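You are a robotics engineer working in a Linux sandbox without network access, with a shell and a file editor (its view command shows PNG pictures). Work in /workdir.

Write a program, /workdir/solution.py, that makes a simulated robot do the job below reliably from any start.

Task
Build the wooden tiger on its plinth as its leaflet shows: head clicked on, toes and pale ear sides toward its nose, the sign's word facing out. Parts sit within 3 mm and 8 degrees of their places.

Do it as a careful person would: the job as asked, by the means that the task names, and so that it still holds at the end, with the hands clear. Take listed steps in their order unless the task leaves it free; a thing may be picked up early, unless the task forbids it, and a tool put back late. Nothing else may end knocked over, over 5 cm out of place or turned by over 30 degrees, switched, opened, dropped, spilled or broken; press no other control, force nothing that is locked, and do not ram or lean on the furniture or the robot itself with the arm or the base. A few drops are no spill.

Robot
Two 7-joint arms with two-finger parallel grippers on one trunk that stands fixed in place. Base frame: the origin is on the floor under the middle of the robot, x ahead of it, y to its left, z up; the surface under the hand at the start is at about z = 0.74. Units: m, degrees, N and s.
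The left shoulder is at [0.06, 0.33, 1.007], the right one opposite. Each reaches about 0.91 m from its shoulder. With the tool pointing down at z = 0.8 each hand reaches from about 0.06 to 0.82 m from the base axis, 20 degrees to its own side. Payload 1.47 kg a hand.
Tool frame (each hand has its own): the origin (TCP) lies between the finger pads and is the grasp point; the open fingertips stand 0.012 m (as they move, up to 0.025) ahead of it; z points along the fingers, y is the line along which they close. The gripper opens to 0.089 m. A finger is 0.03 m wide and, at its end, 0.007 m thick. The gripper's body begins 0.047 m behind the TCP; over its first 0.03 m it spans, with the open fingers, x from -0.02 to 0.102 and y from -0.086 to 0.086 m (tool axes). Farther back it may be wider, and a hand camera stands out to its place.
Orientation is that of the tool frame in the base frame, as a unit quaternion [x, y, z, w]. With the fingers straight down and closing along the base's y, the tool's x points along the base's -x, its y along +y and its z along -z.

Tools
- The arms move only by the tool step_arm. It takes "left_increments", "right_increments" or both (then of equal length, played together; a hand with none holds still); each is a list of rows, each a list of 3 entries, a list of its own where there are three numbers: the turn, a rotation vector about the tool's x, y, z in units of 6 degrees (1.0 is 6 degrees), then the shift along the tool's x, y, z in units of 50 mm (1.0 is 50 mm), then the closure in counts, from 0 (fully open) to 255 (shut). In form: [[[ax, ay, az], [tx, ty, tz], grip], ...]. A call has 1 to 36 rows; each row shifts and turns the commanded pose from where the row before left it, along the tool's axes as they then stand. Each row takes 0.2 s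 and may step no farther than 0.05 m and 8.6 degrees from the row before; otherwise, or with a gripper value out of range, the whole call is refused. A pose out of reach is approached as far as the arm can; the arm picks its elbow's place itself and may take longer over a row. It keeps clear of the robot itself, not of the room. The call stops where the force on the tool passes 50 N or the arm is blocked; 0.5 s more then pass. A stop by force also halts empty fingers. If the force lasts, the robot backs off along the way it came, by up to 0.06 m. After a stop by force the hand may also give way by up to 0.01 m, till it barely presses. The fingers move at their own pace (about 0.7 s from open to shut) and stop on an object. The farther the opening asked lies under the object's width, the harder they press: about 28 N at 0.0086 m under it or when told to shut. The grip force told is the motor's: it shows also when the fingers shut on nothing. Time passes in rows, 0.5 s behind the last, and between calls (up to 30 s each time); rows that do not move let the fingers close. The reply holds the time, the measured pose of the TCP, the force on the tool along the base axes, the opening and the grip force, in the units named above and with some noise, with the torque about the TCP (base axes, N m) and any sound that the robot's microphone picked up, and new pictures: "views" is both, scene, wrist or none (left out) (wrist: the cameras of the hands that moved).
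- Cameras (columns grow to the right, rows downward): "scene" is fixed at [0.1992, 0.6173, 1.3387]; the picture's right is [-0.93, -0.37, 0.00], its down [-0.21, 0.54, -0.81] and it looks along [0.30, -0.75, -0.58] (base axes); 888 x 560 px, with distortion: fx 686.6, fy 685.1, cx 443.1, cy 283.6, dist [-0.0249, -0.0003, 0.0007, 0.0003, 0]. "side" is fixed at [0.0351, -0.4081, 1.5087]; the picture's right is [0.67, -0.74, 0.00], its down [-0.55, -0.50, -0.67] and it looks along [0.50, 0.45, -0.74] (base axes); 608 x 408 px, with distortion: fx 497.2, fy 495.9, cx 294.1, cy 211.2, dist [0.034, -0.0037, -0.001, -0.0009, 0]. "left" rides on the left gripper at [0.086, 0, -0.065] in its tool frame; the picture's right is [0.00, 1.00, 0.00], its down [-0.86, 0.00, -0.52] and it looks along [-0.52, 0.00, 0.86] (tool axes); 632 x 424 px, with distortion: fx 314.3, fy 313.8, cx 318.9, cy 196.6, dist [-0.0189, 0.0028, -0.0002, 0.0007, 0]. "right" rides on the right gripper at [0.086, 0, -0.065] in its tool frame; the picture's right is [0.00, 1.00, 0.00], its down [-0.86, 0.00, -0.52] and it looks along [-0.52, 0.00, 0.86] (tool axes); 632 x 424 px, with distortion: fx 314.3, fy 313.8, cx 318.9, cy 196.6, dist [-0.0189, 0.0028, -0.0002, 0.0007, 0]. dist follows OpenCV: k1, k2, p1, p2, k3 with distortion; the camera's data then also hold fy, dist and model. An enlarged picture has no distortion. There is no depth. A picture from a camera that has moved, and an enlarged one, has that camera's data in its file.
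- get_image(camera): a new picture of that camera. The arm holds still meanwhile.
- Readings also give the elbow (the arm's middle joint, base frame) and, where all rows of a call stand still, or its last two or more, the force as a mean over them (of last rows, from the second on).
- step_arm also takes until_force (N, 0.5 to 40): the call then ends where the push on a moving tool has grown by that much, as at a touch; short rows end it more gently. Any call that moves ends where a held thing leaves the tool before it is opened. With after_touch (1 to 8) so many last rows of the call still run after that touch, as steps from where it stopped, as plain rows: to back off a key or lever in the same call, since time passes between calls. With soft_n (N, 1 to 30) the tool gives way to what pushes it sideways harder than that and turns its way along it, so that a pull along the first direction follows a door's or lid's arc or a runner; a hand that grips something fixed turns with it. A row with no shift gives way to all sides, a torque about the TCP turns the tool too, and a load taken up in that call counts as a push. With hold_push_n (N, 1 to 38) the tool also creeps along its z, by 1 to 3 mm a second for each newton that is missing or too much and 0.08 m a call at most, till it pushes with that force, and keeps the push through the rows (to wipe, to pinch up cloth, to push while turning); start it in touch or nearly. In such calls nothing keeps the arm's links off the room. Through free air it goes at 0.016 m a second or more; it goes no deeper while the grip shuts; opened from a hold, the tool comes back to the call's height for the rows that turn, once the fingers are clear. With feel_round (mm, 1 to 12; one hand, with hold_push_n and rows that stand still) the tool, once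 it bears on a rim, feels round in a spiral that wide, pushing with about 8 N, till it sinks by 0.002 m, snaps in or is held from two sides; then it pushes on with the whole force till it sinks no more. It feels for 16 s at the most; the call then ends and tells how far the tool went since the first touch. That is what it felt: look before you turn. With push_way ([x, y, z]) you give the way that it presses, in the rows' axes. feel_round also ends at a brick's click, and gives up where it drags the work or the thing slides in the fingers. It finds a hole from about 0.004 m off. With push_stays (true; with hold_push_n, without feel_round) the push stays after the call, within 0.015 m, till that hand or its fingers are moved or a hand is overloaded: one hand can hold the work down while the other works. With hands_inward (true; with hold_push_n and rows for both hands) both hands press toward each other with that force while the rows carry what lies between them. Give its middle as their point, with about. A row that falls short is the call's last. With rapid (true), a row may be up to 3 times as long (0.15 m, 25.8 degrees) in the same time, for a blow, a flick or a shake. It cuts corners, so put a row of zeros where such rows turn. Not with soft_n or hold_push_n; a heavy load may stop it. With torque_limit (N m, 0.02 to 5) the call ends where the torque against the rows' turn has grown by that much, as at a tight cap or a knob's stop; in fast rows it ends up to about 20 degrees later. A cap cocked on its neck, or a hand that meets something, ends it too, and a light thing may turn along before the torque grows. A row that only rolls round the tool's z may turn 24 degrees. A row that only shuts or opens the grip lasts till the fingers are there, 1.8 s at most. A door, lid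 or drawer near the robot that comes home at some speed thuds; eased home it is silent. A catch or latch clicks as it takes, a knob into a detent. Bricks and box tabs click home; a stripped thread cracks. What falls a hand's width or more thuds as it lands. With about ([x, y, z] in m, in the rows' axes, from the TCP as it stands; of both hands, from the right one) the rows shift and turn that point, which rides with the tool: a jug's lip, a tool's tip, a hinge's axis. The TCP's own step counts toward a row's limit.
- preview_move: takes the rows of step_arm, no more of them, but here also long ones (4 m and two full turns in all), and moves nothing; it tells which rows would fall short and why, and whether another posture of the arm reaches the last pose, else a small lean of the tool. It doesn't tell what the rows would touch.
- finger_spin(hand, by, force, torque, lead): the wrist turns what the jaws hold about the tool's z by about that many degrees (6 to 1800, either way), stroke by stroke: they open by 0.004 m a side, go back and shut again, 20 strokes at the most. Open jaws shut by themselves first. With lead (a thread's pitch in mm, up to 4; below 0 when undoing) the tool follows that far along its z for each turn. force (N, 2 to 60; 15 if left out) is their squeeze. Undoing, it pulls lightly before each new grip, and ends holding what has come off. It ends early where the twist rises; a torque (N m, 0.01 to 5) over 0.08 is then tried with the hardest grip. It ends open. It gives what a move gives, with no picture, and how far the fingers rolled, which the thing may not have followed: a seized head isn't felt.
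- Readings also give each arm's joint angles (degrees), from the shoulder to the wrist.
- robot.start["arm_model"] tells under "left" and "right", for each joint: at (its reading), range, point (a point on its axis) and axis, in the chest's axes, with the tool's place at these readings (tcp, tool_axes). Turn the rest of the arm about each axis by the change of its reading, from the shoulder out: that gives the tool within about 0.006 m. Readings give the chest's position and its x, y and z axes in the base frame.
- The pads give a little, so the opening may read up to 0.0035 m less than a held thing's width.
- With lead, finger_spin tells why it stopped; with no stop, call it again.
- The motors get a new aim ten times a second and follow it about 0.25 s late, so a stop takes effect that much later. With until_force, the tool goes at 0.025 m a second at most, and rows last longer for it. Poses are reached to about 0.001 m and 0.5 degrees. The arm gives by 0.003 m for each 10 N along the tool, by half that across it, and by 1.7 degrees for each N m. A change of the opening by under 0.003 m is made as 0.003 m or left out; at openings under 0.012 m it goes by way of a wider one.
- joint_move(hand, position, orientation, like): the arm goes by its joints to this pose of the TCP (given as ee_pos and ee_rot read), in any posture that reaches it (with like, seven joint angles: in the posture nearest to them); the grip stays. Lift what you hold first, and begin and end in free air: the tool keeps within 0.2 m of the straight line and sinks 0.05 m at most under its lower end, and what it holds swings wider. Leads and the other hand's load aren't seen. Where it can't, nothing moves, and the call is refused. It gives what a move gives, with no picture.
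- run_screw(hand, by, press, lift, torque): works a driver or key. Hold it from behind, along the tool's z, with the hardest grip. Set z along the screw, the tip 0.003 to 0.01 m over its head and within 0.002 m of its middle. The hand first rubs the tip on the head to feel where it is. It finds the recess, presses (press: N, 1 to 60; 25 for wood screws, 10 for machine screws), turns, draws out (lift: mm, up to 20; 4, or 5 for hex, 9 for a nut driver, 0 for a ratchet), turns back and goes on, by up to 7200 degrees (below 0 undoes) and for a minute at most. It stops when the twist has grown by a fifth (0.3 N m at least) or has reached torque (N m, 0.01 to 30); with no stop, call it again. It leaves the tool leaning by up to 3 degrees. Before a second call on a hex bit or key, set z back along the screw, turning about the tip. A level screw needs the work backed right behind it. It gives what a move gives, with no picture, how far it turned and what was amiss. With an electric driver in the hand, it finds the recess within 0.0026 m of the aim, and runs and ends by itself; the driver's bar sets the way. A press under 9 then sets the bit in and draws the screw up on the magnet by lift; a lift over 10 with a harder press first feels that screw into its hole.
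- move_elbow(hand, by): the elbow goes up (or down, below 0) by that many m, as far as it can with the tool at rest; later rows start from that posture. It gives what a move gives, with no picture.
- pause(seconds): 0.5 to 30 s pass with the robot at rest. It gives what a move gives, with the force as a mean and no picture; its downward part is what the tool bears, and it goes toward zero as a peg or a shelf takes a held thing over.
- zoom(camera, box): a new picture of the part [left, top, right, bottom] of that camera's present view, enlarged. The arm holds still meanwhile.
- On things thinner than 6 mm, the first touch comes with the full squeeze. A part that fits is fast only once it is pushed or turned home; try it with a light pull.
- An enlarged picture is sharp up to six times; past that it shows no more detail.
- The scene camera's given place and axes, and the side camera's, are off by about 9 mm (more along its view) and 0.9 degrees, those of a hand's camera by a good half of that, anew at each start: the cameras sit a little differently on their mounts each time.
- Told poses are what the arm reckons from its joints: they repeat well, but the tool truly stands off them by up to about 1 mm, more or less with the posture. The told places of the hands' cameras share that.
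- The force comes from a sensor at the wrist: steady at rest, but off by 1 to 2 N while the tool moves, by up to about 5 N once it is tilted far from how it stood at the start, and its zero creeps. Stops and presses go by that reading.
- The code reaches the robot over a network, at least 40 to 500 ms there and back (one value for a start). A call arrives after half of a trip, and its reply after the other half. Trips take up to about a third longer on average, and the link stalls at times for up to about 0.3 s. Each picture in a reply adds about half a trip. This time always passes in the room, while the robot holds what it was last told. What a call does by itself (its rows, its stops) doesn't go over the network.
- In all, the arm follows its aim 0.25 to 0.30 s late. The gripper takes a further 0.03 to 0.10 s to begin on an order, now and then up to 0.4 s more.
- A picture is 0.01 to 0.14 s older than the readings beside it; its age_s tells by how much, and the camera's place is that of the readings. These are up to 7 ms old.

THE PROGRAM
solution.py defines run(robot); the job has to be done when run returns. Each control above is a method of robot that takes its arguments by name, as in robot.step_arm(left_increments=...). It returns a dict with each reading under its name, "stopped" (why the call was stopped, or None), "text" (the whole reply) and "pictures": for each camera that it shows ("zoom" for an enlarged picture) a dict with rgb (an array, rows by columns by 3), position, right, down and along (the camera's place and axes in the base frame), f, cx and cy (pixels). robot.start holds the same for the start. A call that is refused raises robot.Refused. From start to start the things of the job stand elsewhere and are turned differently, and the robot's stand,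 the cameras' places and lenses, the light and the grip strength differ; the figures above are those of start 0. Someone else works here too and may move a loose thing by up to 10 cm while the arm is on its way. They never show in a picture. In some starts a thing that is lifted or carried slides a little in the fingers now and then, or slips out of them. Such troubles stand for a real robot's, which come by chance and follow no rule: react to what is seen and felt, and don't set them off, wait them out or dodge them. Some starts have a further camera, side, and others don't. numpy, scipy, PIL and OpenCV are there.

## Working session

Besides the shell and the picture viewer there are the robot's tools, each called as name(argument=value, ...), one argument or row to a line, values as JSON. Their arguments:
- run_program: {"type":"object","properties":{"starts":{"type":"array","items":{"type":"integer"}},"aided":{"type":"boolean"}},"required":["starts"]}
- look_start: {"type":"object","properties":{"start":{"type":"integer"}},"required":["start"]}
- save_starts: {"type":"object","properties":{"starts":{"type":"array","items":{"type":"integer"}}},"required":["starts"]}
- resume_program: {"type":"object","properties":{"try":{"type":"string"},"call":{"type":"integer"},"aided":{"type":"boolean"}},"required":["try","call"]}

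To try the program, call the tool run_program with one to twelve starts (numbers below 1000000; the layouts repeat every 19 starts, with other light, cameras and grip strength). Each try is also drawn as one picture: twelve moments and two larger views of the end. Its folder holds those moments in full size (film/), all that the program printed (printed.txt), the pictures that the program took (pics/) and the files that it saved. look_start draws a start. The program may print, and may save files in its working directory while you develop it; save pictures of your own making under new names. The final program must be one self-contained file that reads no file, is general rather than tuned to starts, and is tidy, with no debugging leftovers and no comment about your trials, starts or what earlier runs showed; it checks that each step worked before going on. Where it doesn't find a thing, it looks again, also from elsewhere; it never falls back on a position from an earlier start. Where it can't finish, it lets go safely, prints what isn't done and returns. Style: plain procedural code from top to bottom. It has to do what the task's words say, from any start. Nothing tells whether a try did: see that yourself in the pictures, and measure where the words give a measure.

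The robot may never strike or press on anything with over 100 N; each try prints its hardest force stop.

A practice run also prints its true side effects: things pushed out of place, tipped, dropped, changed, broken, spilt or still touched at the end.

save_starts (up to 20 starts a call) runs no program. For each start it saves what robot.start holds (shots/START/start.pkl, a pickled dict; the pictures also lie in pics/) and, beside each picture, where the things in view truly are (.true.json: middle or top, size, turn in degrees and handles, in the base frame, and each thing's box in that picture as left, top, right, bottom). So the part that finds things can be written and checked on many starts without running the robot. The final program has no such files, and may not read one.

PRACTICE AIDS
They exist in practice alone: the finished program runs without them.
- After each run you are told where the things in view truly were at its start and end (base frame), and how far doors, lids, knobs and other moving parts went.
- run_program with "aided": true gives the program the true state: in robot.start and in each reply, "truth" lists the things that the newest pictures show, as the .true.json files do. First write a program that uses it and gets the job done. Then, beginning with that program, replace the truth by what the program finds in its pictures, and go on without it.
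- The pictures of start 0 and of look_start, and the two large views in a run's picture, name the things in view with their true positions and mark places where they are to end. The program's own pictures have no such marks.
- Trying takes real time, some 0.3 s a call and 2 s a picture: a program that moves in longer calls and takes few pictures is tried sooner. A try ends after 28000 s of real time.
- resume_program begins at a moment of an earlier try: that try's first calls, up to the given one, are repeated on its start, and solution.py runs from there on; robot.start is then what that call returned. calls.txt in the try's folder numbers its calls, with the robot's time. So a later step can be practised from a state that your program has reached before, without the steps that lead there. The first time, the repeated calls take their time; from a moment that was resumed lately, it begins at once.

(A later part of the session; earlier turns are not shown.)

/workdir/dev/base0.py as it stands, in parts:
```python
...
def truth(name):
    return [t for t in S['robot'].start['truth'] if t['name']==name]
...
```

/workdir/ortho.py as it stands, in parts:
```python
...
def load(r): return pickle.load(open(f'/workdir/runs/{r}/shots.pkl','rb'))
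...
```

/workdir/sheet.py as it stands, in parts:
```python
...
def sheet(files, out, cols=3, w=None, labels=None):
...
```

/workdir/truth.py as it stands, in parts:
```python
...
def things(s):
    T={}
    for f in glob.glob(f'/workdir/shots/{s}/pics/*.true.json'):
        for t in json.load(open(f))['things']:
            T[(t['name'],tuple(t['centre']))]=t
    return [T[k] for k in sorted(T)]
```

```bash
cd /workdir; cat dev/p5_look.py dev/p6_find.py; cat dev/env.py dev/t_find.py dev/ex4.py dev/tools.py truth.py
```

```text
# ---------------------------------------------------------------- looking

def make_view(hand, picture):
    """A picture without distortion, with the camera and the tool that took it."""
    rgb, centre = picture["rgb"], np.array([picture["cx"], picture["cy"]])
    if "dist" in picture:
        lens = np.array([[picture["f"], 0, centre[0]], [0, picture["fy"], centre[1]], [0, 0, 1]])
        square = np.array([[picture["f"], 0, centre[0]], [0, picture["f"], centre[1]], [0, 0, 1]])
        maps = cv2.initUndistortRectifyMap(lens, np.array(picture["dist"]), None, square, rgb.shape[1::-1], cv2.CV_32FC1)
        rgb = cv2.remap(rgb, *maps, cv2.INTER_LINEAR, borderMode=cv2.BORDER_REPLICATE)
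    axes = Rotation.from_matrix(np.transpose([picture["right"], picture["down"], picture["along"]])).as_matrix()
    return {"hand": hand, "tool": pose(picture["position"], axes) @ inverse(CAMERA), "f": picture["f"], "centre": centre,
            "rgb": rgb, "smooth": cv2.GaussianBlur(rgb.astype(np.float32), (0, 0), 0.8),
            "fingers": finger_shape(state["opening"][hand])}


def fingers_in(view):
    return [(body, view["tool"]) for body in view["fingers"]]


def covering(view, placed, grow=0):
    """Mask of the pixels that (solid, pose) pairs cover."""
    mask = np.zeros(view["rgb"].shape[:2], np.uint8)
    for body, T in placed:
        pixels, depth = project(view, apply(T, body["points"]))
        if (depth > 0.005).any():
            cv2.fillConvexPoly(mask, cv2.convexHull(np.clip(pixels[depth > 0.005], -9999, 9999).round().astype(np.int32)), 1)
    return cv2.dilate(mask, np.ones((2 * grow + 1, 2 * grow + 1), np.uint8)) > 0


def placed_solids(parts):
    return [(body, part["pose"]) for part in parts if part["pose"] is not None for body in SHAPES[part["kind"]]]


def middle_of(kind, T):
    return apply(T, bounds(kind).mean(0))


def neighbours(kind, T, without=None):
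    """The known solids that are near enough to hide a part or to show behind it."""
    middle, size = middle_of(kind, T), np.linalg.norm(np.ptp(bounds(kind), axis=0)) / 2
    near = [part for part in state["parts"] if part is not without and part["pose"] is not None
            and np.abs(apply(inverse(part["pose"]), middle) - np.clip(apply(inverse(part["pose"]), middle), *bounds(part["kind"]))).max() < size + 0.05]
    return placed_solids(near)


def shown(view, kind, T):
    """The share of a part that lies in a picture and clear of the fingers."""
    pixels, depth = project(view, apply(T, SKINS[kind][::25]))
    seen = in_picture(view, pixels, 3) & (depth > 0.02)
    seen[seen] = first_hits(view, pixels[seen], fingers_in(view))[1] > depth[seen]
    return seen.mean()


def calibrate(views, parts, reach):
    """Adjust the cameras' mounts, the table's height and the parts' places till all pictures agree.

    The open fingers show in each picture and fix where the cameras sit on the hands.
    Each picture's own pose may give by as much as the arm's reckoning is off.
    """
    sigma = np.r_[[0.005, 0.005, 0.01, 0.015, 0.015, 0.015] * 2, 0.002,
                  ([0.0007] * 3 + [0.0026] * 3) * len(views), [0.02, 0.02, 0.2] * len(parts)]
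    blocks = np.cumsum([12, 1, 6 * len(views)])
    moved, pads = np.zeros(len(sigma)), pad_shape(OPEN)
    pairs = [(i, k) for i, view in enumerate(views) for k, part in enumerate(parts)
             if shown(view, part["kind"], part["pose"]) > 0.6]
    for window in reaches(reach):
        rows = []
        for i, k in pairs + [(i, None) for i in range(len(views))]:
            view, camera = views[i], camera_of(views[i])
            if k is None:
                places, ways, offset, weight = edge_offsets(view, pads, view["tool"], fingers_in(view)[2:], window / 2)
            else:
                kind, T = parts[k]["kind"], parts[k]["pose"]
                hidden = fingers_in(view) + neighbours(kind, T, parts[k])
                places, ways, offset, weight = edge_offsets(view, SHAPES[kind], T, hidden, window, 400)
            slope = np.zeros((len(places), len(sigma)))
            mounts, table, own, placing = np.split(slope, blocks, 1)
            way, first = ways @ camera[:3, :3], 6 * HANDS.index(view["hand"])
            mounts[:, first:first + 6] = -np.c_[way, np.cross(apply(inverse(camera), places), way)]
            if k is not None:
                table[:, 0] = ways[:, 2]
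                own[:, 6 * i:6 * i + 6] = -np.c_[ways, np.cross(places - view["tool"][:3, 3], ways)]
                placing[:, 3 * k:3 * k + 3] = np.c_[ways[:, :2], np.cross(places - T[:3, 3], ways)[:, 2]]
            rows.append((slope, offset, weight * (0.5 if k is None else 0.1)))
        step = solve(*map(np.concatenate, zip(*rows)), max(window / 2, 0.0005), np.diag(sigma ** -2), -moved)
        moved += step
        mounts, table, own, placing = np.split(step, blocks)
        state["table"] += table[0]
        for hand, twist in zip(HANDS, mounts.reshape(2, 6)):
            state["camera"][hand] = state["camera"][hand] @ pose(twist[:3], turn(twist[3:]))
        for view, twist in zip(views, own.reshape(-1, 6)):
            view["tool"] = nudged(view["tool"], twist, view["tool"][:3, 3])
        for part, (x, y, yaw) in zip(parts, placing.reshape(-1, 3)):
            part["pose"] = nudged(part["pose"], np.array([x, y, table[0], 0, 0, yaw]), part["pose"][:3, 3])


# ---------------------------------------------------------------- finding the parts

MAIN_COLOUR = {"plinth": "green", "stand": "wood", "sign": "wood", "ruff": "white", "ear": "black"}
# Where the stand holds things upright.
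STAND_PLACES = {"sign": [(0, -0.028, 0.004)], "ear": [(-0.055, 0.0253, 0.006), (-0.005, 0.0253, 0.006)],
                "tail": [(0.045, 0.0253, 0.004)]}
CELL = 0.004
AREA = np.array([(0.10, -0.50), (0.86, 0.60)])


def ground(view, pixels):
    """Where the rays through pixels meet the table's plane."""
    origin, directions = camera_of(view)[:3, 3], rays(view, pixels)
    return origin + directions * ((state["table"] - origin[2]) / np.minimum(directions[:, 2:], -1e-6))


def colour_masks(view):
    """The pixels of each colour, judged against the table's, and those that the fingers leave free."""
    if "masks" not in view:
        height, width = view["rgb"].shape[:2]
        free = ~covering(view, fingers_in(view), 4)
        pixels = grid(range(0, width, 6), range(0, height, 6)).astype(int)
        colours = view["smooth"][pixels[:, 1], pixels[:, 0]] + 4
        weights = free[pixels[:, 1], pixels[:, 0]] * (colours.max(1) < 1.4 * colours.min(1))
        weights = weights * np.exp(-((ground(view, pixels)[:, :2] - (0.45, 0)) ** 2 / (0.02, 0.12)).sum(1)) + 1e-9
        plain = np.array([np.quantile(channel, 0.5, weights=weights, method="inverted_cdf") for channel in colours.T])
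        red, green, blue = np.moveaxis(np.log((view["smooth"] + 4) / plain), 2, 0)
        warmth, light = red - green, (red + green + blue) / 3
        masks = {"orange": warmth > 0.3, "green": warmth < -0.14, "wood": (warmth > 0.09) & (warmth < 0.3) & (light > -0.5),
                 "white": (np.abs(warmth) < 0.09) & (light > 0.25), "black": light < -0.6}
        masks["orange"] = ndimage.binary_closing(masks["orange"], iterations=3)
        view["masks"] = dict(masks, free=free, light=light)
    return view["masks"]


def pixels_of(view, points):
    """Rows and columns of points in a picture, and which of them it shows."""
    pixels, depth = project(view, points)
    seen = in_picture(view, pixels) & (depth > 0.02)
    columns, rows = np.where(seen[:, None], pixels, 0).round().astype(int).T
    return rows, columns, seen & colour_masks(view)["free"][rows, columns]


def colour_volumes(views):
    """For each colour and each cell over the table, how well all pictures agree on that colour."""
    axes = [np.arange(low, high, CELL) for low, high in AREA.T] + [state["table"] + np.arange(CELL / 2, 0.076, CELL)]
    points = grid(*axes)
    colours = ("orange", "green", "wood", "white", "black")
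    votes, count = np.zeros((len(colours), len(points)), np.uint8), np.zeros(len(points), np.uint8)
    for view in views:
        rows, columns, seen = pixels_of(view, points)
        count += seen
        for vote, colour in zip(votes, colours):
            vote += seen & colour_masks(view)[colour][rows, columns]
    return {colour: ((vote / np.maximum(count, 2).astype(np.float32)) ** 2).reshape([len(axis) for axis in axes])
            for vote, colour in zip(votes, colours)}


def cells_of(points):
    return np.floor((points - np.r_[AREA[0] - CELL / 2, state["table"]]) / CELL).astype(int)


@functools.cache
def rest_poses(kind, usual):
    """The ways in which a part can lie on a table: those that it comes in, or all the others."""
    core = lattice(SHAPES[kind], 0.003)
    middle = core[distance_to(SHAPES[kind], core) < 0].mean(0)
    planes = ConvexHull(corners(SHAPES[kind])).equations
    heights, rests = -(planes[:, :3] @ middle + planes[:, 3]), []
    for k in np.argsort(heights):
        down = planes[k, :3]
        if heights[k] <= heights[planes[:, :3] @ down > 0.9].min() and all(T[2, :3] @ down > -0.9 for T in rests):
            R = Rotation.align_vectors([-Z], [down])[0].as_matrix()
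            rests.append(pose(heights[k] * Z - R @ middle, R))
    return [T for T in rests if usual == (abs(T[2, 1]) > 0.9 if kind == "tail" else T[2, 2] > 0.99)]


@functools.cache
def probes(kind):
    """Points in a part's main colour, points close round it, and points that fill it."""
    solids = [body for body in SHAPES[kind] if not body["mark"]]
    points, rng = lattice(solids, 0.003, 0.012), np.random.default_rng(0)
    inside = distance_to([body for body in solids if body["colour"] == MAIN_COLOUR.get(kind, "orange")], points) < -0.0005
    distance = distance_to(solids, points)
    return rng.choice(points[inside], 100), rng.choice(points[np.abs(distance - 0.008) < 0.003], 160), points[distance < 0.005]


def matches(kind, volume, rest):
    """(score, pose) pairs at which a part fills its colour's cells, with few of them close round it."""
    inside, around, _ = probes(kind)
    layer = cells_of(apply(rest, inside).mean(0) + state["table"] * Z)[2]
    spots, found = np.argwhere(volume[:, :, layer] > 0.3), []
    for yaw in range(0, 360, 10):
        T = pose(np.r_[AREA[0], state["table"]], about(Z, yaw)) @ rest
        cells = cells_of(apply(T, np.r_[inside, around]))
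        weights = np.repeat([1 / len(inside), -1 / len(around)], [len(inside), len(around)]) * (cells[:, 2] >= 0)
        x, y = (np.clip(spots[:, k, None] + cells[:, k], 0, volume.shape[k] - 1) for k in (0, 1))
        scores = volume[x, y, np.clip(cells[:, 2], 0, volume.shape[2] - 1)] @ weights
        while len(scores) and scores.max() > 0.25:
            best = spots[scores.argmax()]
            found.append((scores.max(), shifted(T, np.r_[best * CELL, 0])))
            scores = scores * (np.linalg.norm(spots - best, axis=1) * CELL > 0.03)
    return found


def likely_places(kinds, volumes, usual):
    """Places where one of these parts may be, the best first, each a list of (score, kind, pose)."""
    found = []
    for kind in kinds:
        volume = volumes[MAIN_COLOUR.get(kind, "orange")].copy()
        for part in state["parts"]:
            if part["pose"] is not None:
                cells = cells_of(apply(part["pose"], probes(part["kind"])[2]))
                volume[tuple(np.clip(cells, 0, np.array(volume.shape) - 1).T)] = 0
        found += [(score, kind, T) for rest in rest_poses(kind, usual) for score, T in matches(kind, volume, rest)]
    places = []
    for score, kind, T in sorted(found, key=lambda item: -item[0]):
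        near = [place for place in places if np.linalg.norm(middle_of(kind, T) - middle_of(*place[0][1:])) < 0.03]
        if not near:
            places.append([(score, kind, T)])
        elif score > 0.6 * near[0][0][0] and all(kind != known or apart(T, U)[1] > 35 for _, known, U in near[0]):
            near[0].append((score, kind, T))
    return places


def best_views(views, kind, T, count=4):
    """The nearest pictures that show most of a part."""
    shares = [shown(view, kind, T) for view in views]
    merit = [share / project(view, middle_of(kind, T))[1] for share, view in zip(shares, views)]
    return [views[k] for k in np.argsort(merit)[::-1][:count] if shares[k] > 0.5]


def refit(kind, T, views, reach, without=None, sink=0.001, tilt=1.5):
    """Fit a resting part to pictures, from a pose that is near the right one."""
    hidden = neighbours(kind, T, without)
    sightings = [(view, np.eye(4), fingers_in(view) + hidden) for view in views]
    if not sightings:
        return T, 0.0
    tilt = tilt if abs(T[2, 2]) > 0.95 else 3 * tilt
    return fit(SHAPES[kind], sightings, T, prior((2 * reach, 2 * reach, sink), (tilt, tilt, 25)), reach)


def overlap(kind, T, part):
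    """Whether a part at this pose would fill much the same space as a known one."""
    points = apply(inverse(part["pose"]) @ T, SKINS[kind][::10])
    return (distance_to(SHAPES[part["kind"]], points) < 0.001).mean() > (0.55 if part["kind"] == "stand" else 0.25)


def stand_poses(kind):
    stand = part_called("stand")["pose"]
    return [stand @ pose(place, about(Z, yaw)) for place in STAND_PLACES.get(kind, []) if stand is not None
            for yaw in range(0, 360, 90 if kind == "tail" else 180)]


def part_called(kind):
    return next(part for part in state["parts"] if part["kind"] == kind)


def missing(kinds):
    return [part for part in state["parts"] if part["pose"] is None and part["kind"] in kinds]


SEARCH_ORDER = (("plinth",), ("stand", "body"), ("head",), ("front leg", "hind leg"), ("tail", "ruff"), ("ear", "sign"))
import pickle,sys,os,time
for f in MODS: exec(open(f'/workdir/dev/{f}.py').read())
exec(open('/workdir/dev/tools.py').read())
NAMES={'tiger plinth':'plinth','front leg':'front leg','hind leg':'hind leg','tiger body':'body','neck ruff':'ruff','tiger head':'head','tiger ear':'ear','tiger tail':'tail','name sign':'sign','parts stand':'stand'}
def tpose(t):
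    k=NAMES[t['name']];R=about(Z,t['yaw']);b=bounds(k).mean(0);c=np.array(t['centre'])
    return pose(np.r_[(c-R@b)[:2],t['foot_top_z'][0]],R)
def fresh(st):
    state.clear()
    state.update(readings=dict(st),offset={h:np.eye(4) for h in HANDS},counts={h:0 for h in HANDS},opening={h:.0889 for h in HANDS},camera={h:CAMERA.copy() for h in HANDS},
      load={h:None for h in HANDS},table=.74,parts=[],clutter=np.zeros((0,3)),chest=pose(st['chest position'],np.array(st['chest axes']).T),
      arm={h:{k:np.array(v,float) for k,v in st['arm_model'][h].items()} for h in HANDS})
def survey_data(s):
    d=loadshots('006_start%d'%s);fresh(d['start'])
    V=[dict(make_view(x['hand'],x['pic']),tag=x['tag']) for x in d['shots']]
    T={}
    for t in d['start']['truth']+sum([x['truth'] for x in d['shots']],[]):
        if t['name'] in NAMES: T[(t['name'],tuple(np.round(t['centre'],2)))]=t
    return V,list(T.values())
STARTS=[0,1,2,3,4,5,7,9,10,13,14,17]
MODS=('p0_head','p1_shapes','p2_hand','p3_fit','p4_arm','p5_look','p6_find')
exec(open('/workdir/dev/env.py').read())
res=pickle.load(open('/workdir/keep/surv.pkl','rb'))
for s in [int(a) for a in sys.argv[1:]] or STARTS:
    V,T=survey_data(s);V=[v for v in V if v['tag']=='survey']
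    state['parts']=[dict(kind=k,pose=None) for k in ('plinth','stand','front leg','front leg','hind leg','hind leg','body','ruff','head','ear','ear','tail','sign')]
    t=time.time()
    vol=colour_volumes(V);pl=likely_places(['plinth'],vol,True)
    F=[[refit('plinth',U,[v],.015,sink=.005) for v in best_views(V,'plinth',U,3)] for _,_,U in pl[0]]
    sc=[np.mean([f[1] for f in x]) for x in F];part_called('plinth')['pose']=pl[0][np.argmax(sc)][2]
    calibrate(V,[part_called('plinth')],.02)
    e=[apart(state['camera'][h],res[s]['camera'][h]) for h in HANDS]
    vol=colour_volumes(V);t1=time.time()-t
    msg=['plinth %s %s'%(np.round([p[0][0] for p in pl[:2]],2),np.round(sc,2))]
    for g in (('stand',),('body',),('head',),('front leg','hind leg'),('tail',),('ruff',)):
        pl=likely_places(g,vol,True);n=len(missing(g));m=g[0][:4]
        for p in pl[:n+1]:
            d=min(np.linalg.norm(middle_of(*p[0][1:])-x['centre']) for x in T if NAMES[x['name']] in g)*1e3
            m+=' %.2f(%d,%d)'%(p[0][0],d,len(p))
        for p,part in zip(pl,missing(g)): part['kind'],part['pose']=p[0][1:]
        msg.append(m)
    print(s,'%.0f %.0fs'%(t1,time.time()-t),'ang %.2f %.2f'%(e[0][1],e[1][1]),' | '.join(msg),flush=True)
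    pickle.dump((dict(state),V),open('/tmp/found%d.pkl'%s,'wb'))
import pickle
def run(robot):
    st=robot.start
    state.update(robot=robot,readings=dict(st),offset={h:np.eye(4) for h in HANDS},counts={h:0 for h in HANDS},opening={h:.089 for h in HANDS},
      load={h:None for h in HANDS},table=.74,parts=[],clutter=np.zeros((0,3)),chest=pose(st['chest position'],np.array(st['chest axes']).T),
      arm={h:{k:np.array(v,float) for k,v in st['arm_model'][h].items()} for h in HANDS})
    shots=[]
    def go(h,T):
        q=posture(h,T)
        if q is None: print('no ik',h,T[:3,3]);return False
        try: r=swing(h,T,q)
        except robot.Refused as e: print('refused',e);return False
        if r['stopped']: print(r['stopped'])
        return True
    def shot(h,tag):
        r=call('get_image',camera=h)
        shots.append(dict(tag=tag,hand=h,tool=told_tool(h),gap=float(reading(h,'finger_gap')),q=reading(h,'joint angles'),pic=r['pictures'][h],truth=r.get('truth')))
    park=lambda h:pose([.25,.5*outward(h),1.15],downward(45*outward(h)))
    def aimed(P,yaw,pitch,dist):
        R=downward(yaw,pitch);C=pose(axes=R)@CAMERA
        return pose(np.array(P)-C[:3,3]-C[:3,:3]@about(X,8)@Z*dist,R)
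    go('right',park('right'))
    for h in HANDS:
        s=outward(h)
        for p,yaw,pitch in(((.36,.10,1.07),-165,12),((.54,.12,1.09),-15,10),((.53,.34,1.09),50,10),((.35,.34,1.07),130,10)):
            if go(h,pose((p[0],p[1]*s+.04,p[2]),downward(yaw*s,pitch))): shot(h,'survey')
        P=[t for t in st['truth']+sum([x['truth'] for x in shots],[]) if t['name']=='tiger plinth'][-1]['centre']
        az=heading(np.array(P)-(.06,.33*s,0))
        for yaw,pitch,d in((115,-4,.35),(0,0,.36),(-115,-4,.35)):
            if go(h,aimed(P,az+yaw*s,pitch,d)): shot(h,'plinth')
        if h=='left':
            for d in((3,0,0),(0,0,0),(0,-1,0),(.4,.4,0),(0,0,-20),(0,0,0),(0,0,20),(-2,1,0)):
                A=tool(h);G=shifted(A,np.array(d)/1e3);t=state['readings']['time'];slide(h,G)
                print(d,np.round((tool(h)[:3,3]-A[:3,3])*1e3,2),np.round(np.degrees(turn_vector(tool(h)[:3,:3]@A[:3,:3].T)),2),round(state['readings']['time']-t,1))
        go(h,park(h))
    pickle.dump(dict(shots=shots,start={k:v for k,v in st.items() if k!='pictures'}),open('shots.pkl','wb'))
import pickle,sys,os,time
sys.path.insert(0,'/workdir')
from sheet import sheet
import truth as TR
np.set_printoptions(precision=2,suppress=True,linewidth=170)
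def mkview(p,mount=None):
    C=pose(p['position'],Rotation.from_matrix(np.array([p['right'],p['down'],p['along']]).T).as_matrix())
    rgb=p['rgb']
    if 'dist' in p:
        K=np.array([[p['f'],0,p['cx']],[0,p['fy'],p['cy']],[0,0,1]]);K2=K.copy();K2[1,1]=p['f']
        rgb=cv2.undistort(rgb,K,np.array(p['dist']),None,K2)
    return dict(told=C,correction=dict(mount=np.eye(4) if mount is None else mount,lens=1.),f=p['f'],centre=np.array([p['cx'],p['cy']]),rgb=rgb,smooth=cv2.GaussianBlur(rgb.astype('f4'),(0,0),0.8))
def overlay(view,items,others=[],gam=.7):
    im=(255*(view['rgb']/255.)**gam).astype('u1').copy()
    for solids,T in items:
        pl,ways,off,w=edge_offsets(view,solids,T,others,0.0008)
        px=project(view,pl)[0]
        for p,o,ww in zip(px,off,w):
            c=(0,255,0) if ww>.3 and abs(o)<.0003 else (255,0,255) if ww>.3 else (0,80,255)
            cv2.circle(im,tuple((p*16).astype(int)),14,c,-1,cv2.LINE_AA,4)
    return im
def loadshots(r): return pickle.load(open(f'/workdir/runs/{r}/shots.pkl','rb'))
def desc(T): return np.r_[T[:3,3]*1e3,Rotation.from_matrix(T[:3,:3]).as_euler('ZYX',degrees=True)]
import json,glob,pickle
def things(s):
    T={}
    for f in glob.glob(f'/workdir/shots/{s}/pics/*.true.json'):
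        for t in json.load(open(f))['things']:
            T[(t['name'],tuple(t['centre']))]=t
    return [T[k] for k in sorted(T)]
```

View /workdir/start0/pics/000_scene.png

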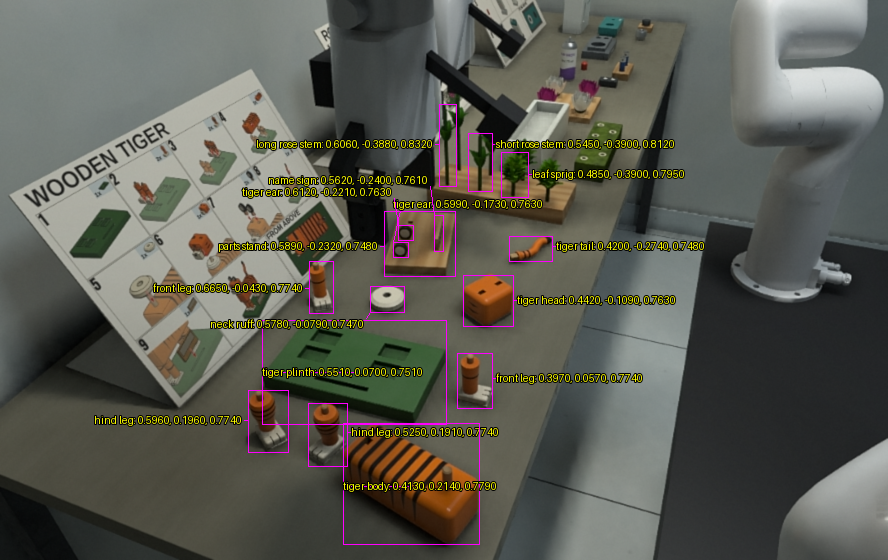

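```bash
cd /workdir; cat sheet.py show.py; ls keep shots runs pics | head -120; python -c "
import truth
for t in truth.things(0): print(t)
"
```

```text
import sys, numpy as np
from PIL import Image, ImageDraw
def sheet(files, out, cols=3, w=None, labels=None):
    ims=[Image.open(f).convert('RGB') if isinstance(f,str) else Image.fromarray(f) for f in files]
    if w: ims=[i.resize((w,int(i.height*w/i.width)),Image.LANCZOS) for i in ims]
    W=max(i.width for i in ims);H=max(i.height for i in ims)
    rows=(len(ims)+cols-1)//cols
    S=Image.new('RGB',(W*cols,H*rows))
    for k,i in enumerate(ims):
        S.paste(i,((k%cols)*W,(k//cols)*H))
        t=labels[k] if labels else (files[k] if isinstance(files[k],str) else str(k))
        ImageDraw.Draw(S).text(((k%cols)*W+3,(k//cols)*H+3),str(t)[-40:],fill=(255,255,0))
    S.save(out)
if __name__=='__main__':
    sheet(sys.argv[4:],sys.argv[1],int(sys.argv[2]),int(sys.argv[3]) or None)
import sys,pickle
from sheet import sheet
def show(runs,tags,out='/tmp/a.png',cols=4,w=None):
    ims=[];lab=[]
    for r in runs:
        for i,s in enumerate(pickle.load(open(f'runs/{r}/shots.pkl','rb'))):
            if any(t in s['tag'] for t in tags): ims.append(s['pic']['rgb']);lab.append(f"{r} {i} {s['tag']}")
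    sheet(ims,out,cols,w,lab)
keep:
cal3.pkl
cal4.pkl
mounts.pkl
surv.pkl

pics:

runs:
002_start16
003_start4
004_start4
004_start5
005_start4
006_start0
006_start1
006_start10
006_start13
006_start14
006_start17
006_start2
006_start3
006_start4
006_start5
006_start7
006_start9

shots:
0
1
10
11
12
13
14
15
16
17
18
2
3
4
5
6
7
8
9
{'name': 'front leg', 'centre': [0.397, 0.057, 0.774], 'size': [0.036, 0.024, 0.069], 'yaw': 2.0, 'tilt': 0, 'foot_top_z': [0.74, 0.809], 'box': [211, 36, 247, 79]}
{'name': 'front leg', 'centre': [0.665, -0.043, 0.774], 'size': [0.036, 0.024, 0.069], 'yaw': -51.0, 'tilt': 0, 'foot_top_z': [0.74, 0.809], 'box': [178, 226, 206, 247]}
{'name': 'hind leg', 'centre': [0.525, 0.191, 0.774], 'size': [0.038, 0.028, 0.069], 'yaw': -106.0, 'tilt': 0, 'foot_top_z': [0.74, 0.809], 'box': [330, 145, 361, 183]}
{'name': 'hind leg', 'centre': [0.596, 0.196, 0.774], 'size': [0.038, 0.028, 0.069], 'yaw': -33.0, 'tilt': 0, 'foot_top_z': [0.74, 0.809], 'box': [332, 189, 360, 234]}
{'name': 'leaf sprig', 'centre': [0.485, -0.39, 0.795], 'size': [0.044, 0.044, 0.101], 'yaw': -90.0, 'tilt': 0, 'foot_top_z': [0.745, 0.846]}
{'name': 'long rose stem', 'centre': [0.606, -0.388, 0.832], 'size': [0.04, 0.04, 0.174], 'yaw': -90.0, 'tilt': 1, 'foot_top_z': [0.745, 0.919]}
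{'name': 'name sign', 'centre': [0.562, -0.24, 0.761], 'size': [0.07, 0.006, 0.034], 'yaw': -75.0, 'tilt': 0, 'foot_top_z': [0.744, 0.778], 'box': [1, 174, 58, 197]}
{'name': 'neck ruff', 'centre': [0.578, -0.079, 0.747], 'size': [0.049, 0.049, 0.015], 'yaw': -157.0, 'tilt': 0, 'foot_top_z': [0.74, 0.755], 'box': [137, 174, 173, 205]}
{'name': 'parts stand', 'centre': [0.589, -0.232, 0.748], 'size': [0.16, 0.095, 0.017], 'yaw': -75.0, 'tilt': 0, 'foot_top_z': [0.74, 0.757], 'box': [-19, 152, 121, 235]}
{'name': 'short rose stem', 'centre': [0.545, -0.39, 0.812], 'size': [0.04, 0.04, 0.134], 'yaw': -90.0, 'tilt': 0, 'foot_top_z': [0.745, 0.879]}
{'name': 'tiger body', 'centre': [0.413, 0.214, 0.779], 'size': [0.14, 0.056, 0.079], 'yaw': -14.0, 'tilt': 0, 'foot_top_z': [0.74, 0.819], 'box': [332, -5, 424, 142]}
{'name': 'tiger ear', 'centre': [0.599, -0.173, 0.763], 'size': [0.008, 0.023, 0.034], 'yaw': -75.0, 'tilt': 0, 'foot_top_z': [0.746, 0.78], 'box': [78, 201, 97, 218]}
{'name': 'tiger ear', 'centre': [0.612, -0.221, 0.763], 'size': [0.008, 0.023, 0.034], 'yaw': -75.0, 'tilt': 0, 'foot_top_z': [0.746, 0.78], 'box': [47, 208, 68, 225]}
{'name': 'tiger head', 'centre': [0.442, -0.109, 0.763], 'size': [0.064, 0.056, 0.046], 'yaw': 151.0, 'tilt': 0, 'foot_top_z': [0.74, 0.786], 'box': [57, 59, 129, 123]}
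{'name': 'tiger plinth', 'centre': [0.551, 0.07, 0.751], 'size': [0.2, 0.115, 0.022], 'yaw': -178.0, 'tilt': 0, 'foot_top_z': [0.74, 0.762], 'box': [195, 100, 302, 238]}
{'name': 'tiger tail', 'centre': [0.42, -0.274, 0.748], 'size': [0.036, 0.016, 0.088], 'yaw': -44.0, 'tilt': 95, 'foot_top_z': [0.732, 0.763], 'box': [-26, 68, 5, 96]}
```

```bash
cd /workdir; python -c "
import truth
N={'tiger plinth':'P','front leg':'f','hind leg':'h','tiger body':'B','neck ruff':'R','tiger head':'H','tiger ear':'e','tiger tail':'T','name sign':'S','parts stand':'St'}
for s in range(19):
    o=[]
    for t in truth.things(s):
        if t['name'] in N:
            n=N[t['name']]
            if n in('P','T','St','B') or t['tilt']>5: o.append('%s(%d,%d|%d%s)'%(n,t['centre'][0]*1e3,t['centre'][1]*1e3,t['yaw'],' tilt%d'%t['tilt'] if t['tilt']>3 else ''))
    print(s,' '.join(o))
"; ls runs/005_start4; cat runs/005_start4/printed.txt | head -60
```

```text
0 St(589,-232|-75) B(413,214|-14) P(551,70|-178) T(420,-274|-44 tilt95)
1 B(443,358|-126) P(408,161|-91) T(334,-117|174 tilt95)
2 St(565,-155|-90) B(602,288|-117) P(555,77|173) T(644,-54|129 tilt95)
3 St(508,-226|-73) B(561,168|80) P(389,3|-87) T(527,40|-50 tilt95)
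4 B(607,292|127) P(422,103|92) T(360,-53|-95 tilt95)
5 St(428,-125|-120) B(494,350|107) P(422,147|-89) T(546,27|6 tilt95)
6 St(513,-182|-77) B(579,337|-170) P(488,37|0) T(340,-9|-151 tilt95)
7 B(558,254|152) P(368,-71|86) T(520,-270|-85 tilt94)
8 St(501,-140|-102) B(457,374|1) P(412,130|-84) T(230,-27|129 tilt94)
9 St(503,-215|-82) B(482,256|-6) P(438,12|-90) T(548,-55|-18 tilt95)
10 B(540,213|89) P(531,7|117) T(642,-239|-149 tilt95)
11 St(444,-141|-89) B(492,296|-57) P(477,67|-159) T(558,-153|-130 tilt94)
12 B(485,274|-75) P(464,14|121) T(276,-200|118 tilt95)
13 B(526,312|83) P(371,107|-45) T(668,-215|157 tilt95)
14 St(551,-36|-110) B(437,377|-110) P(542,181|-84) T(425,220|-1 tilt95)
15 B(617,280|-111) P(531,64|-40) T(495,-239|16 tilt94)
16 B(566,298|-122) P(509,85|-1) T(589,-209|-107 tilt94)
17 B(604,264|77) P(495,60|-90) T(620,-12|-119 tilt94)
18 St(515,-185|-103) B(582,91|101) P(363,79|-58) T(540,-42|89 tilt95)
calls.txt
film
film.png
pics
printed.txt
shots.pkl
solution.py
jmove right dt 5.3 dq 224.0 err mm [0.2 0.1 0.4] deg [ 0.08 -0.08 -0.16] [-6.4, -36.0, 1.5, 127.0, 1.0, 88.9, 84.6] [ -4. -36.  -0. 127.  -0.  89.  86.]
jmove left dt 3.0 dq 99.0 err mm [-0.4  0.3 -0.2] deg [ 0.   -0.23 -0.11] [31.3, -12.4, 2.6, 124.5, 0.7, 68.0, 33.6] [ 34. -12.   0. 125.   0.  68.  34.]
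jmove right dt 2.5 dq 71.0 err mm [ 0.2  0.3 -0.2] deg [-0.11 -0.04 -0.02] [12.8, -22.5, -4.1, 141.4, 71.8, 71.0, 65.8] [ 12. -22.  -3. 141.  72.  71.  66.]
0 0.0889 11.7
64 0.0669 13.3
128 0.044 14.8
192 0.022 16.6
230 0.0079 18.1
255 0.0 19.7
jmove left dt 3.1 dq 90.0 err mm [-0.3  0.  -0.1] deg [0.24 0.08 0.16] [30.0, -12.3, 3.7, 124.4, 0.9, 68.1, 123.3] [ 34. -12.   0. 125.   0.  68. 124.]
255 0.0 23.8
230 0.0099 25.7
192 0.022 27.6
128 0.044 29.6
64 0.0669 31.7
0 0.0889 33.6
jmove left dt 5.6 dq 179.0 err mm [ 0.3 -0.2 -0.1] deg [ 0.08 -0.08 -0.16] [35.5, -12.5, -1.3, 124.7, -0.4, 67.7, -55.5] [ 34. -12.   0. 125.   0.  68. -56.]
jmove left dt 3.1 dq 90.0 err mm [ 0.3  0.4 -0.1] deg [ 0.   -0.11 -0.  ] [31.0, -12.3, 2.8, 124.5, 0.6, 67.9, 33.5] [ 34. -12.   0. 125.   0.  68.  34.]
jmove right dt 2.8 dq 72.0 err mm [ 0.4  0.1 -0.6] deg [ 0.24 -0.41  0.16] [-14.1, -31.9, 0.1, 115.8, 0.5, 96.0, 76.1] [-14. -32.  -0. 116.  -0.  96.  76.]
jmove left dt 2.4 dq 25.0 err mm [-0.1  0.  -0.2] deg [ 0.15 -0.05 -0.08] [7.3, -10.7, -0.7, 131.3, -0.2, 59.6, 57.9] [  7. -11.  -0. 131.   0.  59.  58.]
move left 4 err mm [-0.2  0.4 -0.2] deg [-0.1  -0.05 -0.03] [7.0, 5.6, -0.5, 141.8, 0.1, 32.5, 57.5]
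hind leg 0.0275 27.8 [-0.2, 0.0, 0.1]
move left 4 err mm [0.  0.3 0.2] deg [-0.2   0.16 -0.08] [6.8, -10.8, -0.3, 131.5, 0.0, 59.1, 57.6]
0.0275 [-0.2, 0.1, -0.4]
jmove left dt 2.0 dq 27.0 err mm [-0.1  0.2 -0.5] deg [ 0.23 -0.11 -0.11] [32.6, -12.3, 1.5, 124.4, 0.2, 68.1, 34.0] [ 34. -12.   0. 125.   0.  68.  34.]
jmove right dt 2.5 dq 75.0 err mm [0.4 0.  0.2] deg [-0.43  0.    0.09] [11.0, -17.7, -2.3, 144.7, 75.1, 69.6, 57.6] [ 12. -18.  -3. 145.  75.  69.  58.]
jmove left dt 3.1 dq 90.0 err mm [-0.3 -0.2  0. ] deg [ 0.   -0.16  0.32] [31.6, -12.5, 2.2, 124.7, 0.7, 67.8, 123.3] [ 34. -12.   0. 125.   0.  68. 124.]
jmove left dt 2.6 dq 62.0 err mm [0.2 0.6 0. ] deg [-0.22 -0.09 -0.06] [10.2, -24.7, -3.4, 139.2, 63.3, 71.6, 71.7] [ 10. -25.  -3. 139.  63.  72.  72.]
jmove right dt 1.5 dq 221.0 err mm [-0.4  0.2 -0.2] deg [ 0.1   0.23 -0.24] [7.6, -1.1, -13.1, 147.8, 89.0, 98.5, 33.3] [ -33.   36.   31.  133.  -99.  -81. -163.]
jmove right dt 3.1 dq 89.0 err mm [0.3 0.4 0.1] deg [ 0.24 -0.08  0.16] [-14.3, -32.0, 0.4, 115.9, 0.3, 96.0, 76.1] [-14. -32.  -0. 116.  -0.  96.  76.]
jmove left dt 2.2 dq 63.0 err mm [ 0.6  0.  -0.3] deg [-0.1   0.21 -0.18] [4.2, -10.9, 2.2, 131.4, 0.4, 59.3, 57.4] [  7. -11.  -0. 131.   0.  59.  58.]
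move left 3 err mm [-1.4 -0.1  0.1] deg [-0.16 -0.2   0.18] [4.1, 2.6, 2.4, 141.3, 0.3, 36.2, 57.1]
STOPPED step_arm stopped in row 4 (left hand): the force on the tool changed by as much as was asked; the commanded pose now lies on the row's line, as far along as the tool got
move left 4 err mm [ 0.3 -0.3 -0.1] deg [ 0.41 -0.06  0.18] [4.2, 5.9, 2.2, 141.3, -0.6, 33.2, 57.8]
time: 76.7
left_ee_pos: [0.4643, 0.2842, 0.8001]
left_ee_rot: [0.903, 0.429, -0.002, -0.003]
left_ft_force: [-0.4, 0.0, -0.3]
left_torque: [-0.01, -0.07, 0.01]
left_finger_gap: 0.0275
left_grip_force: 27.6
left_joint angles: [4.2, 5.9, 2.2, 141.3, -0.6, 33.2, 57.8]
left_elbow: [0.1421, 0.322, 1.293]
right_ee_pos: [0.3498, -0.3998, 1.1495]
right_ee_rot: [-0.707, 0.707, -0.002, -0.001]
right_ft_force: [-0.2, -0.8, 0.3]
right_torque: [0.12, -0.04, -0.01]
right_finger_gap: 0.0889
right_grip_force: 0.2
right_joint angles: [-14.3, -32.1, 0.6, 116.0, 0.2, 95.9, 76.2]
right_elbow: [-0.047, -0.3021, 1.2829]
left joints allow a turn about the tool's z of: [230.0, -120.0]
chest position: [0.0, 0.0001, 1.0069]
chest axes: [[1.0, 0.0, 0.0], [0.0, 1.0, 0.0], [0.0, 0.0, 1.0]]
stopped in row 4 (left hand): the force on the tool changed by as much as was asked; the commanded pose now lies on the row's line, as far along as the tool got
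move left 4 err mm [ 0.3 -0.7  0.9] deg [-0.26  0.   -0.18] [4.1, -11.0, 2.2, 131.8, 0.6, 59.0, 57.2]
jmove right dt 1.0 dq 1.0 err mm [-0.1  0.1  0.1] deg [0.08 0.24 0.  ] [-14.3, -32.1, 0.6, 116.0, 0.2, 95.9, 76.2] [-14. -32.  -0. 116.  -0.  96.  76.]
jmove left dt 3.1 dq 106.0 err mm [ 0.2 -0.6 -0.2] deg [-0.1   0.05 -0.18] [1.7, 15.9, 2.5, 99.6, -0.6, 64.6, -48.4] [  4.  16.   0. 100.   0.  64. -49.]
move left 4 err mm [-0.6 -0.8 -0.6] deg [ 0.1  -0.05  0.23] [3.4, 28.4, 0.6, 109.5, -0.7, 42.1, -48.9]
tiger body 0.0561 24.1 [0.1, 0.4, 0.0]
```

```bash
cd /workdir; python -c "
from sheet import sheet
import pickle
d=pickle.load(open('runs/006_start0/shots.pkl','rb'))
sheet([s['pic']['rgb'] for s in d['shots'] if s['tag']=='survey'],'/tmp/a.png',3,520)
"
```

```text
(no output)
```

View /tmp/a.png

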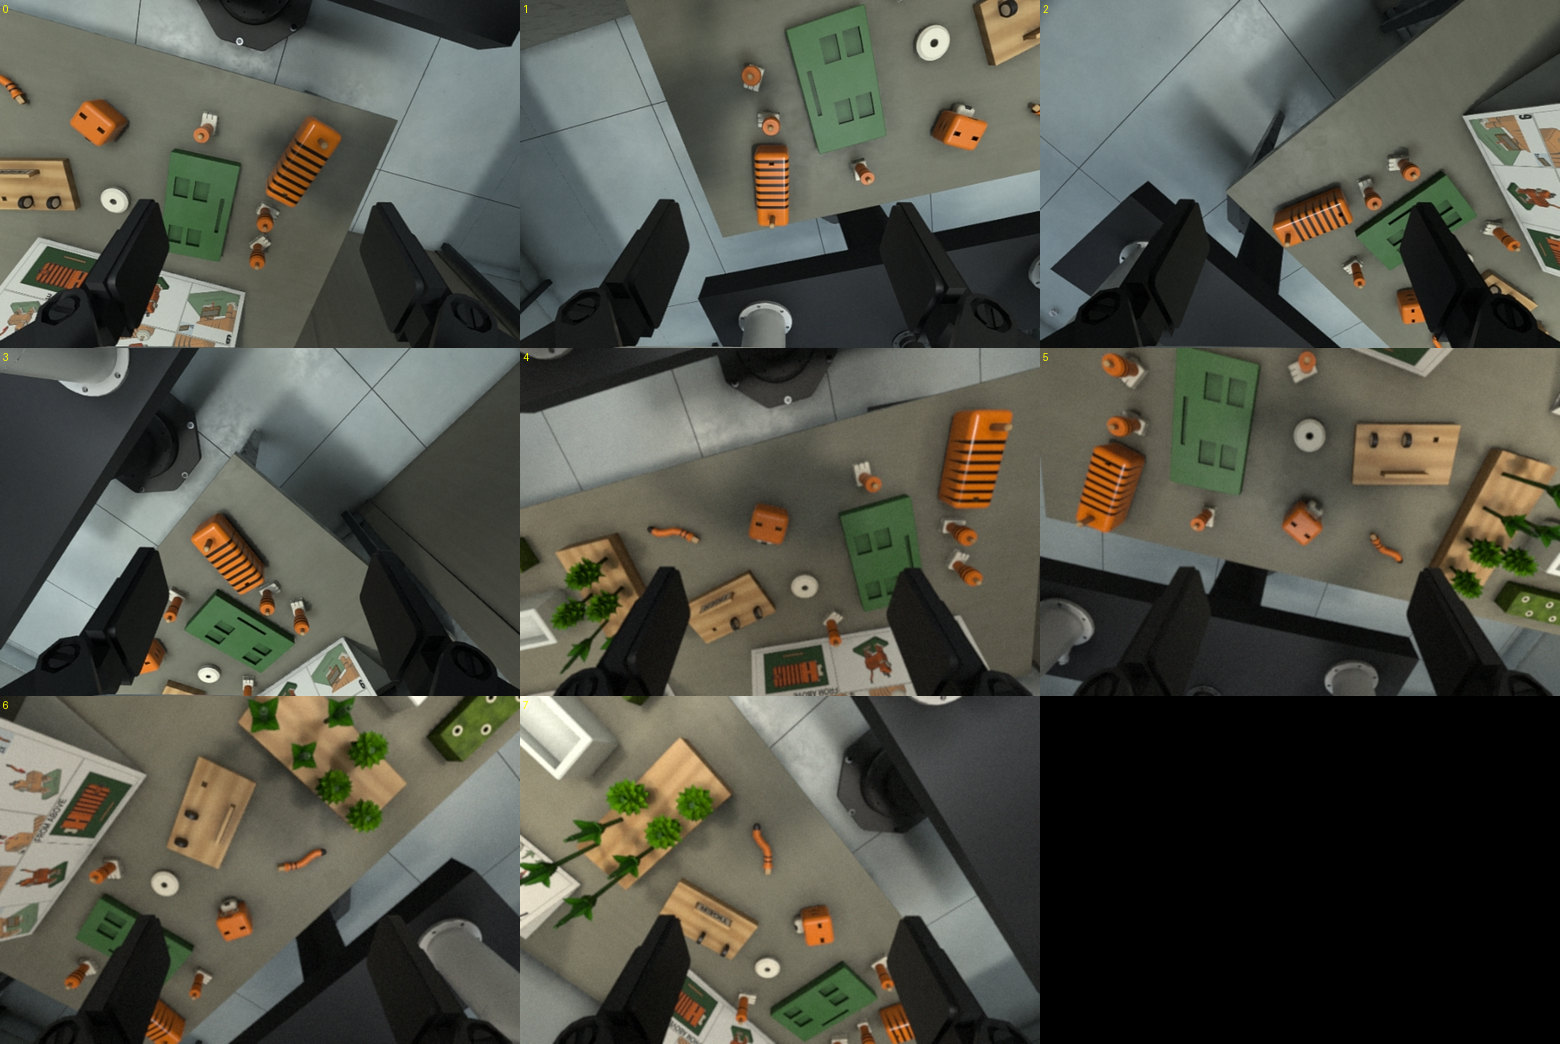

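```bash
cd /workdir; grep -n -A9 "STOPPED" runs/005_start4/printed.txt | sed -n 12,60p | cut -c1-260; grep -n "left the tool" -B12 -A8 runs/005_start4/printed.txt | cut -c1-200 | grep -v right_ | tail -32; grep -i zoom runs/00[2-5]*/calls.txt | head -5; python -c "
import pickle
d=pickle.load(open('runs/005_start4/shots.pkl','rb'))
d=d['shots'] if isinstance(d,dict) else d
for s in d[:40:4]: print(s['tag'],s['pic']['rgb'].shape,round(s['pic']['f']),list(s['pic']))
"
```

```text
61:STOPPED step_arm stopped in row 4 (left hand): the held thing left the tool; the commanded pose is now the measured one
62-move left 4 err mm [-0.7  1.3  2.7] deg [ 0.    0.   -0.18] [3.0, 15.6, 1.1, 100.5, -0.3, 63.9, -48.6]
63-0.0469 [-0.6, 0.0, 0.0]
64-jmove left dt 3.0 dq 83.0 err mm [ 0.1 -0.1  0.1] deg [0.   0.11 0.34] [32.9, -12.5, 1.1, 124.7, 0.2, 67.7, 33.6] [ 34. -12.   0. 125.   0.  68.  34.]
65-jmove right dt 2.6 dq 75.0 err mm [0.3 0.2 0.3] deg [-0.2  -0.04 -0.16] [11.7, -17.9, -2.9, 144.9, 75.1, 69.2, 57.3] [ 12. -18.  -3. 145.  75.  69.  58.]
66-jmove left dt 3.1 dq 90.0 err mm [ 0.  -0.2  0.2] deg [ 0.08 -0.08  0.16] [28.9, -12.6, 4.8, 124.8, 1.2, 67.7, 123.1] [ 34. -12.   0. 125.   0.  68. 124.]
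67-jmove left dt 2.7 dq 62.0 err mm [-0.1  0.4 -0.3] deg [0.11 0.02 0.03] [10.1, -24.6, -3.3, 139.0, 63.1, 71.8, 71.8] [ 10. -25.  -3. 139.  63.  72.  72.]
68-jmove right dt 1.5 dq 221.0 err mm [ 0.4 -0.5 -0.1] deg [-0.11  0.    0.01] [0.5, -0.6, -6.1, 147.6, 89.1, 98.9, 33.3] [ -33.   36.   31.  133.  -99.  -81. -163.]
69-jmove right dt 3.1 dq 89.0 err mm [-0.1  0.7  0. ] deg [ 0.   -0.16  0.16] [-14.0, -31.9, 0.2, 115.8, 0.2, 96.1, 76.4] [-14. -32.  -0. 116.  -0.  96.  76.]
70-jmove left dt 3.4 dq 121.0 err mm [ 0.3 -0.4  0. ] deg [-0.05 -0.1  -0.13] [4.0, 15.9, 0.0, 99.6, -0.1, 64.6, -48.9] [  4.  16.   0. 100.   0.  64. -49.]
--
72:STOPPED step_arm stopped in row 2 (left hand): the force on the tool changed by as much as was asked; the commanded pose now lies on the row's line, as far along as the tool got
73-move left 6 err mm [ -0.3  -1.1 -26.1] deg [-0.1   0.05 -0.13] [3.5, 25.8, 0.4, 108.8, -0.1, 45.4, -48.9]
74-time: 113.6
75-left_ee_pos: [0.6077, 0.2929, 0.8161]
76-left_ee_rot: [0.895, -0.445, 0.0, 0.001]
77-left_ft_force: [-2.3, -0.3, 4.6]
78-left_torque: [0.0, -0.2, -0.02]
79-left_finger_gap: 0.044
80-left_grip_force: 0.0
81-left_joint angles: [3.5, 25.8, 0.4, 108.8, -0.1, 45.4, -48.9]
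--
110:STOPPED step_arm stopped in row 5 (left hand): the force on the tool changed by as much as was asked; the commanded pose now lies on the row's line, as far along as the tool got
111-move left 5 err mm [ 0.   0.2 -3.5] deg [-0.15  0.07  0.1 ] [35.7, -15.4, 3.2, 169.3, 1.9, 25.9, 76.0]
112-time: 149.8
113-left_ee_pos: [0.2717, 0.1625, 0.7835]
114-left_ee_rot: [0.943, 0.333, 0.001, 0.001]
115-left_ft_force: [-0.7, -0.3, 0.2]
116-left_torque: [0.0, -0.15, -0.01]
117-left_finger_gap: 0.0561
118-left_grip_force: 27.7
119-left_joint angles: [35.7, -15.4, 3.2, 169.3, 1.9, 25.9, 76.0]
52-left joints allow a turn about the tool's z of: [230.0, -120.0]
53-chest position: [0.0, 0.0001, 1.0069]
54-chest axes: [[1.0, 0.0, 0.0], [0.0, 1.0, 0.0], [0.0, 0.0, 1.0]]
55-stopped in row 4 (left hand): the force on the tool changed by as much as was asked; the commanded pose now lies on the row's line, as far along as the tool got
56-move left 4 err mm [ 0.3 -0.7  0.9] deg [-0.26  0.   -0.18] [4.1, -11.0, 2.2, 131.8, 0.6, 59.0, 57.2]
57-jmove right dt 1.0 dq 1.0 err mm [-0.1  0.1  0.1] deg [0.08 0.24 0.  ] [-14.3, -32.1, 0.6, 116.0, 0.2, 95.9, 76.2] [-14. -32.  -0. 116.  -0.  96.  76.]
58-jmove left dt 3.1 dq 106.0 err mm [ 0.2 -0.6 -0.2] deg [-0.1   0.05 -0.18] [1.7, 15.9, 2.5, 99.6, -0.6, 64.6, -48.4] [  4.  16.   0. 100.   0.  64. -49.]
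59-move left 4 err mm [-0.6 -0.8 -0.6] deg [ 0.1  -0.05  0.23] [3.4, 28.4, 0.6, 109.5, -0.7, 42.1, -48.9]
60-tiger body 0.0561 24.1 [0.1, 0.4, 0.0]
61:STOPPED step_arm stopped in row 4 (left hand): the held thing left the tool; the commanded pose is now the measured one
62-move left 4 err mm [-0.7  1.3  2.7] deg [ 0.    0.   -0.18] [3.0, 15.6, 1.1, 100.5, -0.3, 63.9, -48.6]
63-0.0469 [-0.6, 0.0, 0.0]
64-jmove left dt 3.0 dq 83.0 err mm [ 0.1 -0.1  0.1] deg [0.   0.11 0.34] [32.9, -12.5, 1.1, 124.7, 0.2, 67.7, 33.6] [ 34. -12.   0. 125.   0.  68.  34.]
65-jmove right dt 2.6 dq 75.0 err mm [0.3 0.2 0.3] deg [-0.2  -0.04 -0.16] [11.7, -17.9, -2.9, 144.9, 75.1, 69.2, 57.3] [ 12. -18.  -3. 145.  75.  69.  58.]
66-jmove left dt 3.1 dq 90.0 err mm [ 0.  -0.2  0.2] deg [ 0.08 -0.08  0.16] [28.9, -12.6, 4.8, 124.8, 1.2, 67.7, 123.1] [ 34. -12.   0. 125.   0.  68. 124.]
67-jmove left dt 2.7 dq 62.0 err mm [-0.1  0.4 -0.3] deg [0.11 0.02 0.03] [10.1, -24.6, -3.3, 139.0, 63.1, 71.8, 71.8] [ 10. -25.  -3. 139.  63.  72.  72.]
68-jmove right dt 1.5 dq 221.0 err mm [ 0.4 -0.5 -0.1] deg [-0.11  0.    0.01] [0.5, -0.6, -6.1, 147.6, 89.1, 98.9, 33.3] [ -33.   36.   31.  133.  -99.  -81. -163.]
69-jmove right dt 3.1 dq 89.0 err mm [-0.1  0.7  0. ] deg [ 0.   -0.16  0.16] [-14.0, -31.9, 0.2, 115.8, 0.2, 96.1, 76.4] [-14. -32.  -0. 116.  -0.  96.  76.]
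runs/002_start16/calls.txt:1 0.1 s zoom
runs/002_start16/calls.txt:2 0.2 s zoom
runs/002_start16/calls.txt:3 0.3 s zoom
runs/002_start16/calls.txt:4 0.4 s zoom
runs/002_start16/calls.txt:5 0.5 s zoom
fingerA0 (421, 632, 3) 802 ['position', 'right', 'down', 'along', 'f', 'cx', 'cy', 'age_s', 'rgb']
fingerA230 (421, 632, 3) 802 ['position', 'right', 'down', 'along', 'f', 'cx', 'cy', 'age_s', 'rgb']
fingerB230 (421, 632, 3) 802 ['position', 'right', 'down', 'along', 'f', 'cx', 'cy', 'age_s', 'rgb']
fingerB128 (421, 632, 3) 802 ['position', 'right', 'down', 'along', 'f', 'cx', 'cy', 'age_s', 'rgb']
fingerB0 (421, 632, 3) 802 ['position', 'right', 'down', 'along', 'f', 'cx', 'cy', 'age_s', 'rgb']
hand (424, 632, 3) 314 ['position', 'right', 'down', 'along', 'f', 'cx', 'cy', 'fy', 'dist', 'model', 'age_s', 'rgb']
show hind leg (421, 632, 3) 1126 ['position', 'right', 'down', 'along', 'f', 'cx', 'cy', 'age_s', 'rgb']
show tiger body (421, 632, 3) 802 ['position', 'right', 'down', 'along', 'f', 'cx', 'cy', 'age_s', 'rgb']
show tiger head (421, 632, 3) 1243 ['position', 'right', 'down', 'along', 'f', 'cx', 'cy', 'age_s', 'rgb']
show neck ruff (421, 632, 3) 1608 ['position', 'right', 'down', 'along', 'f', 'cx', 'cy', 'age_s', 'rgb']
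```

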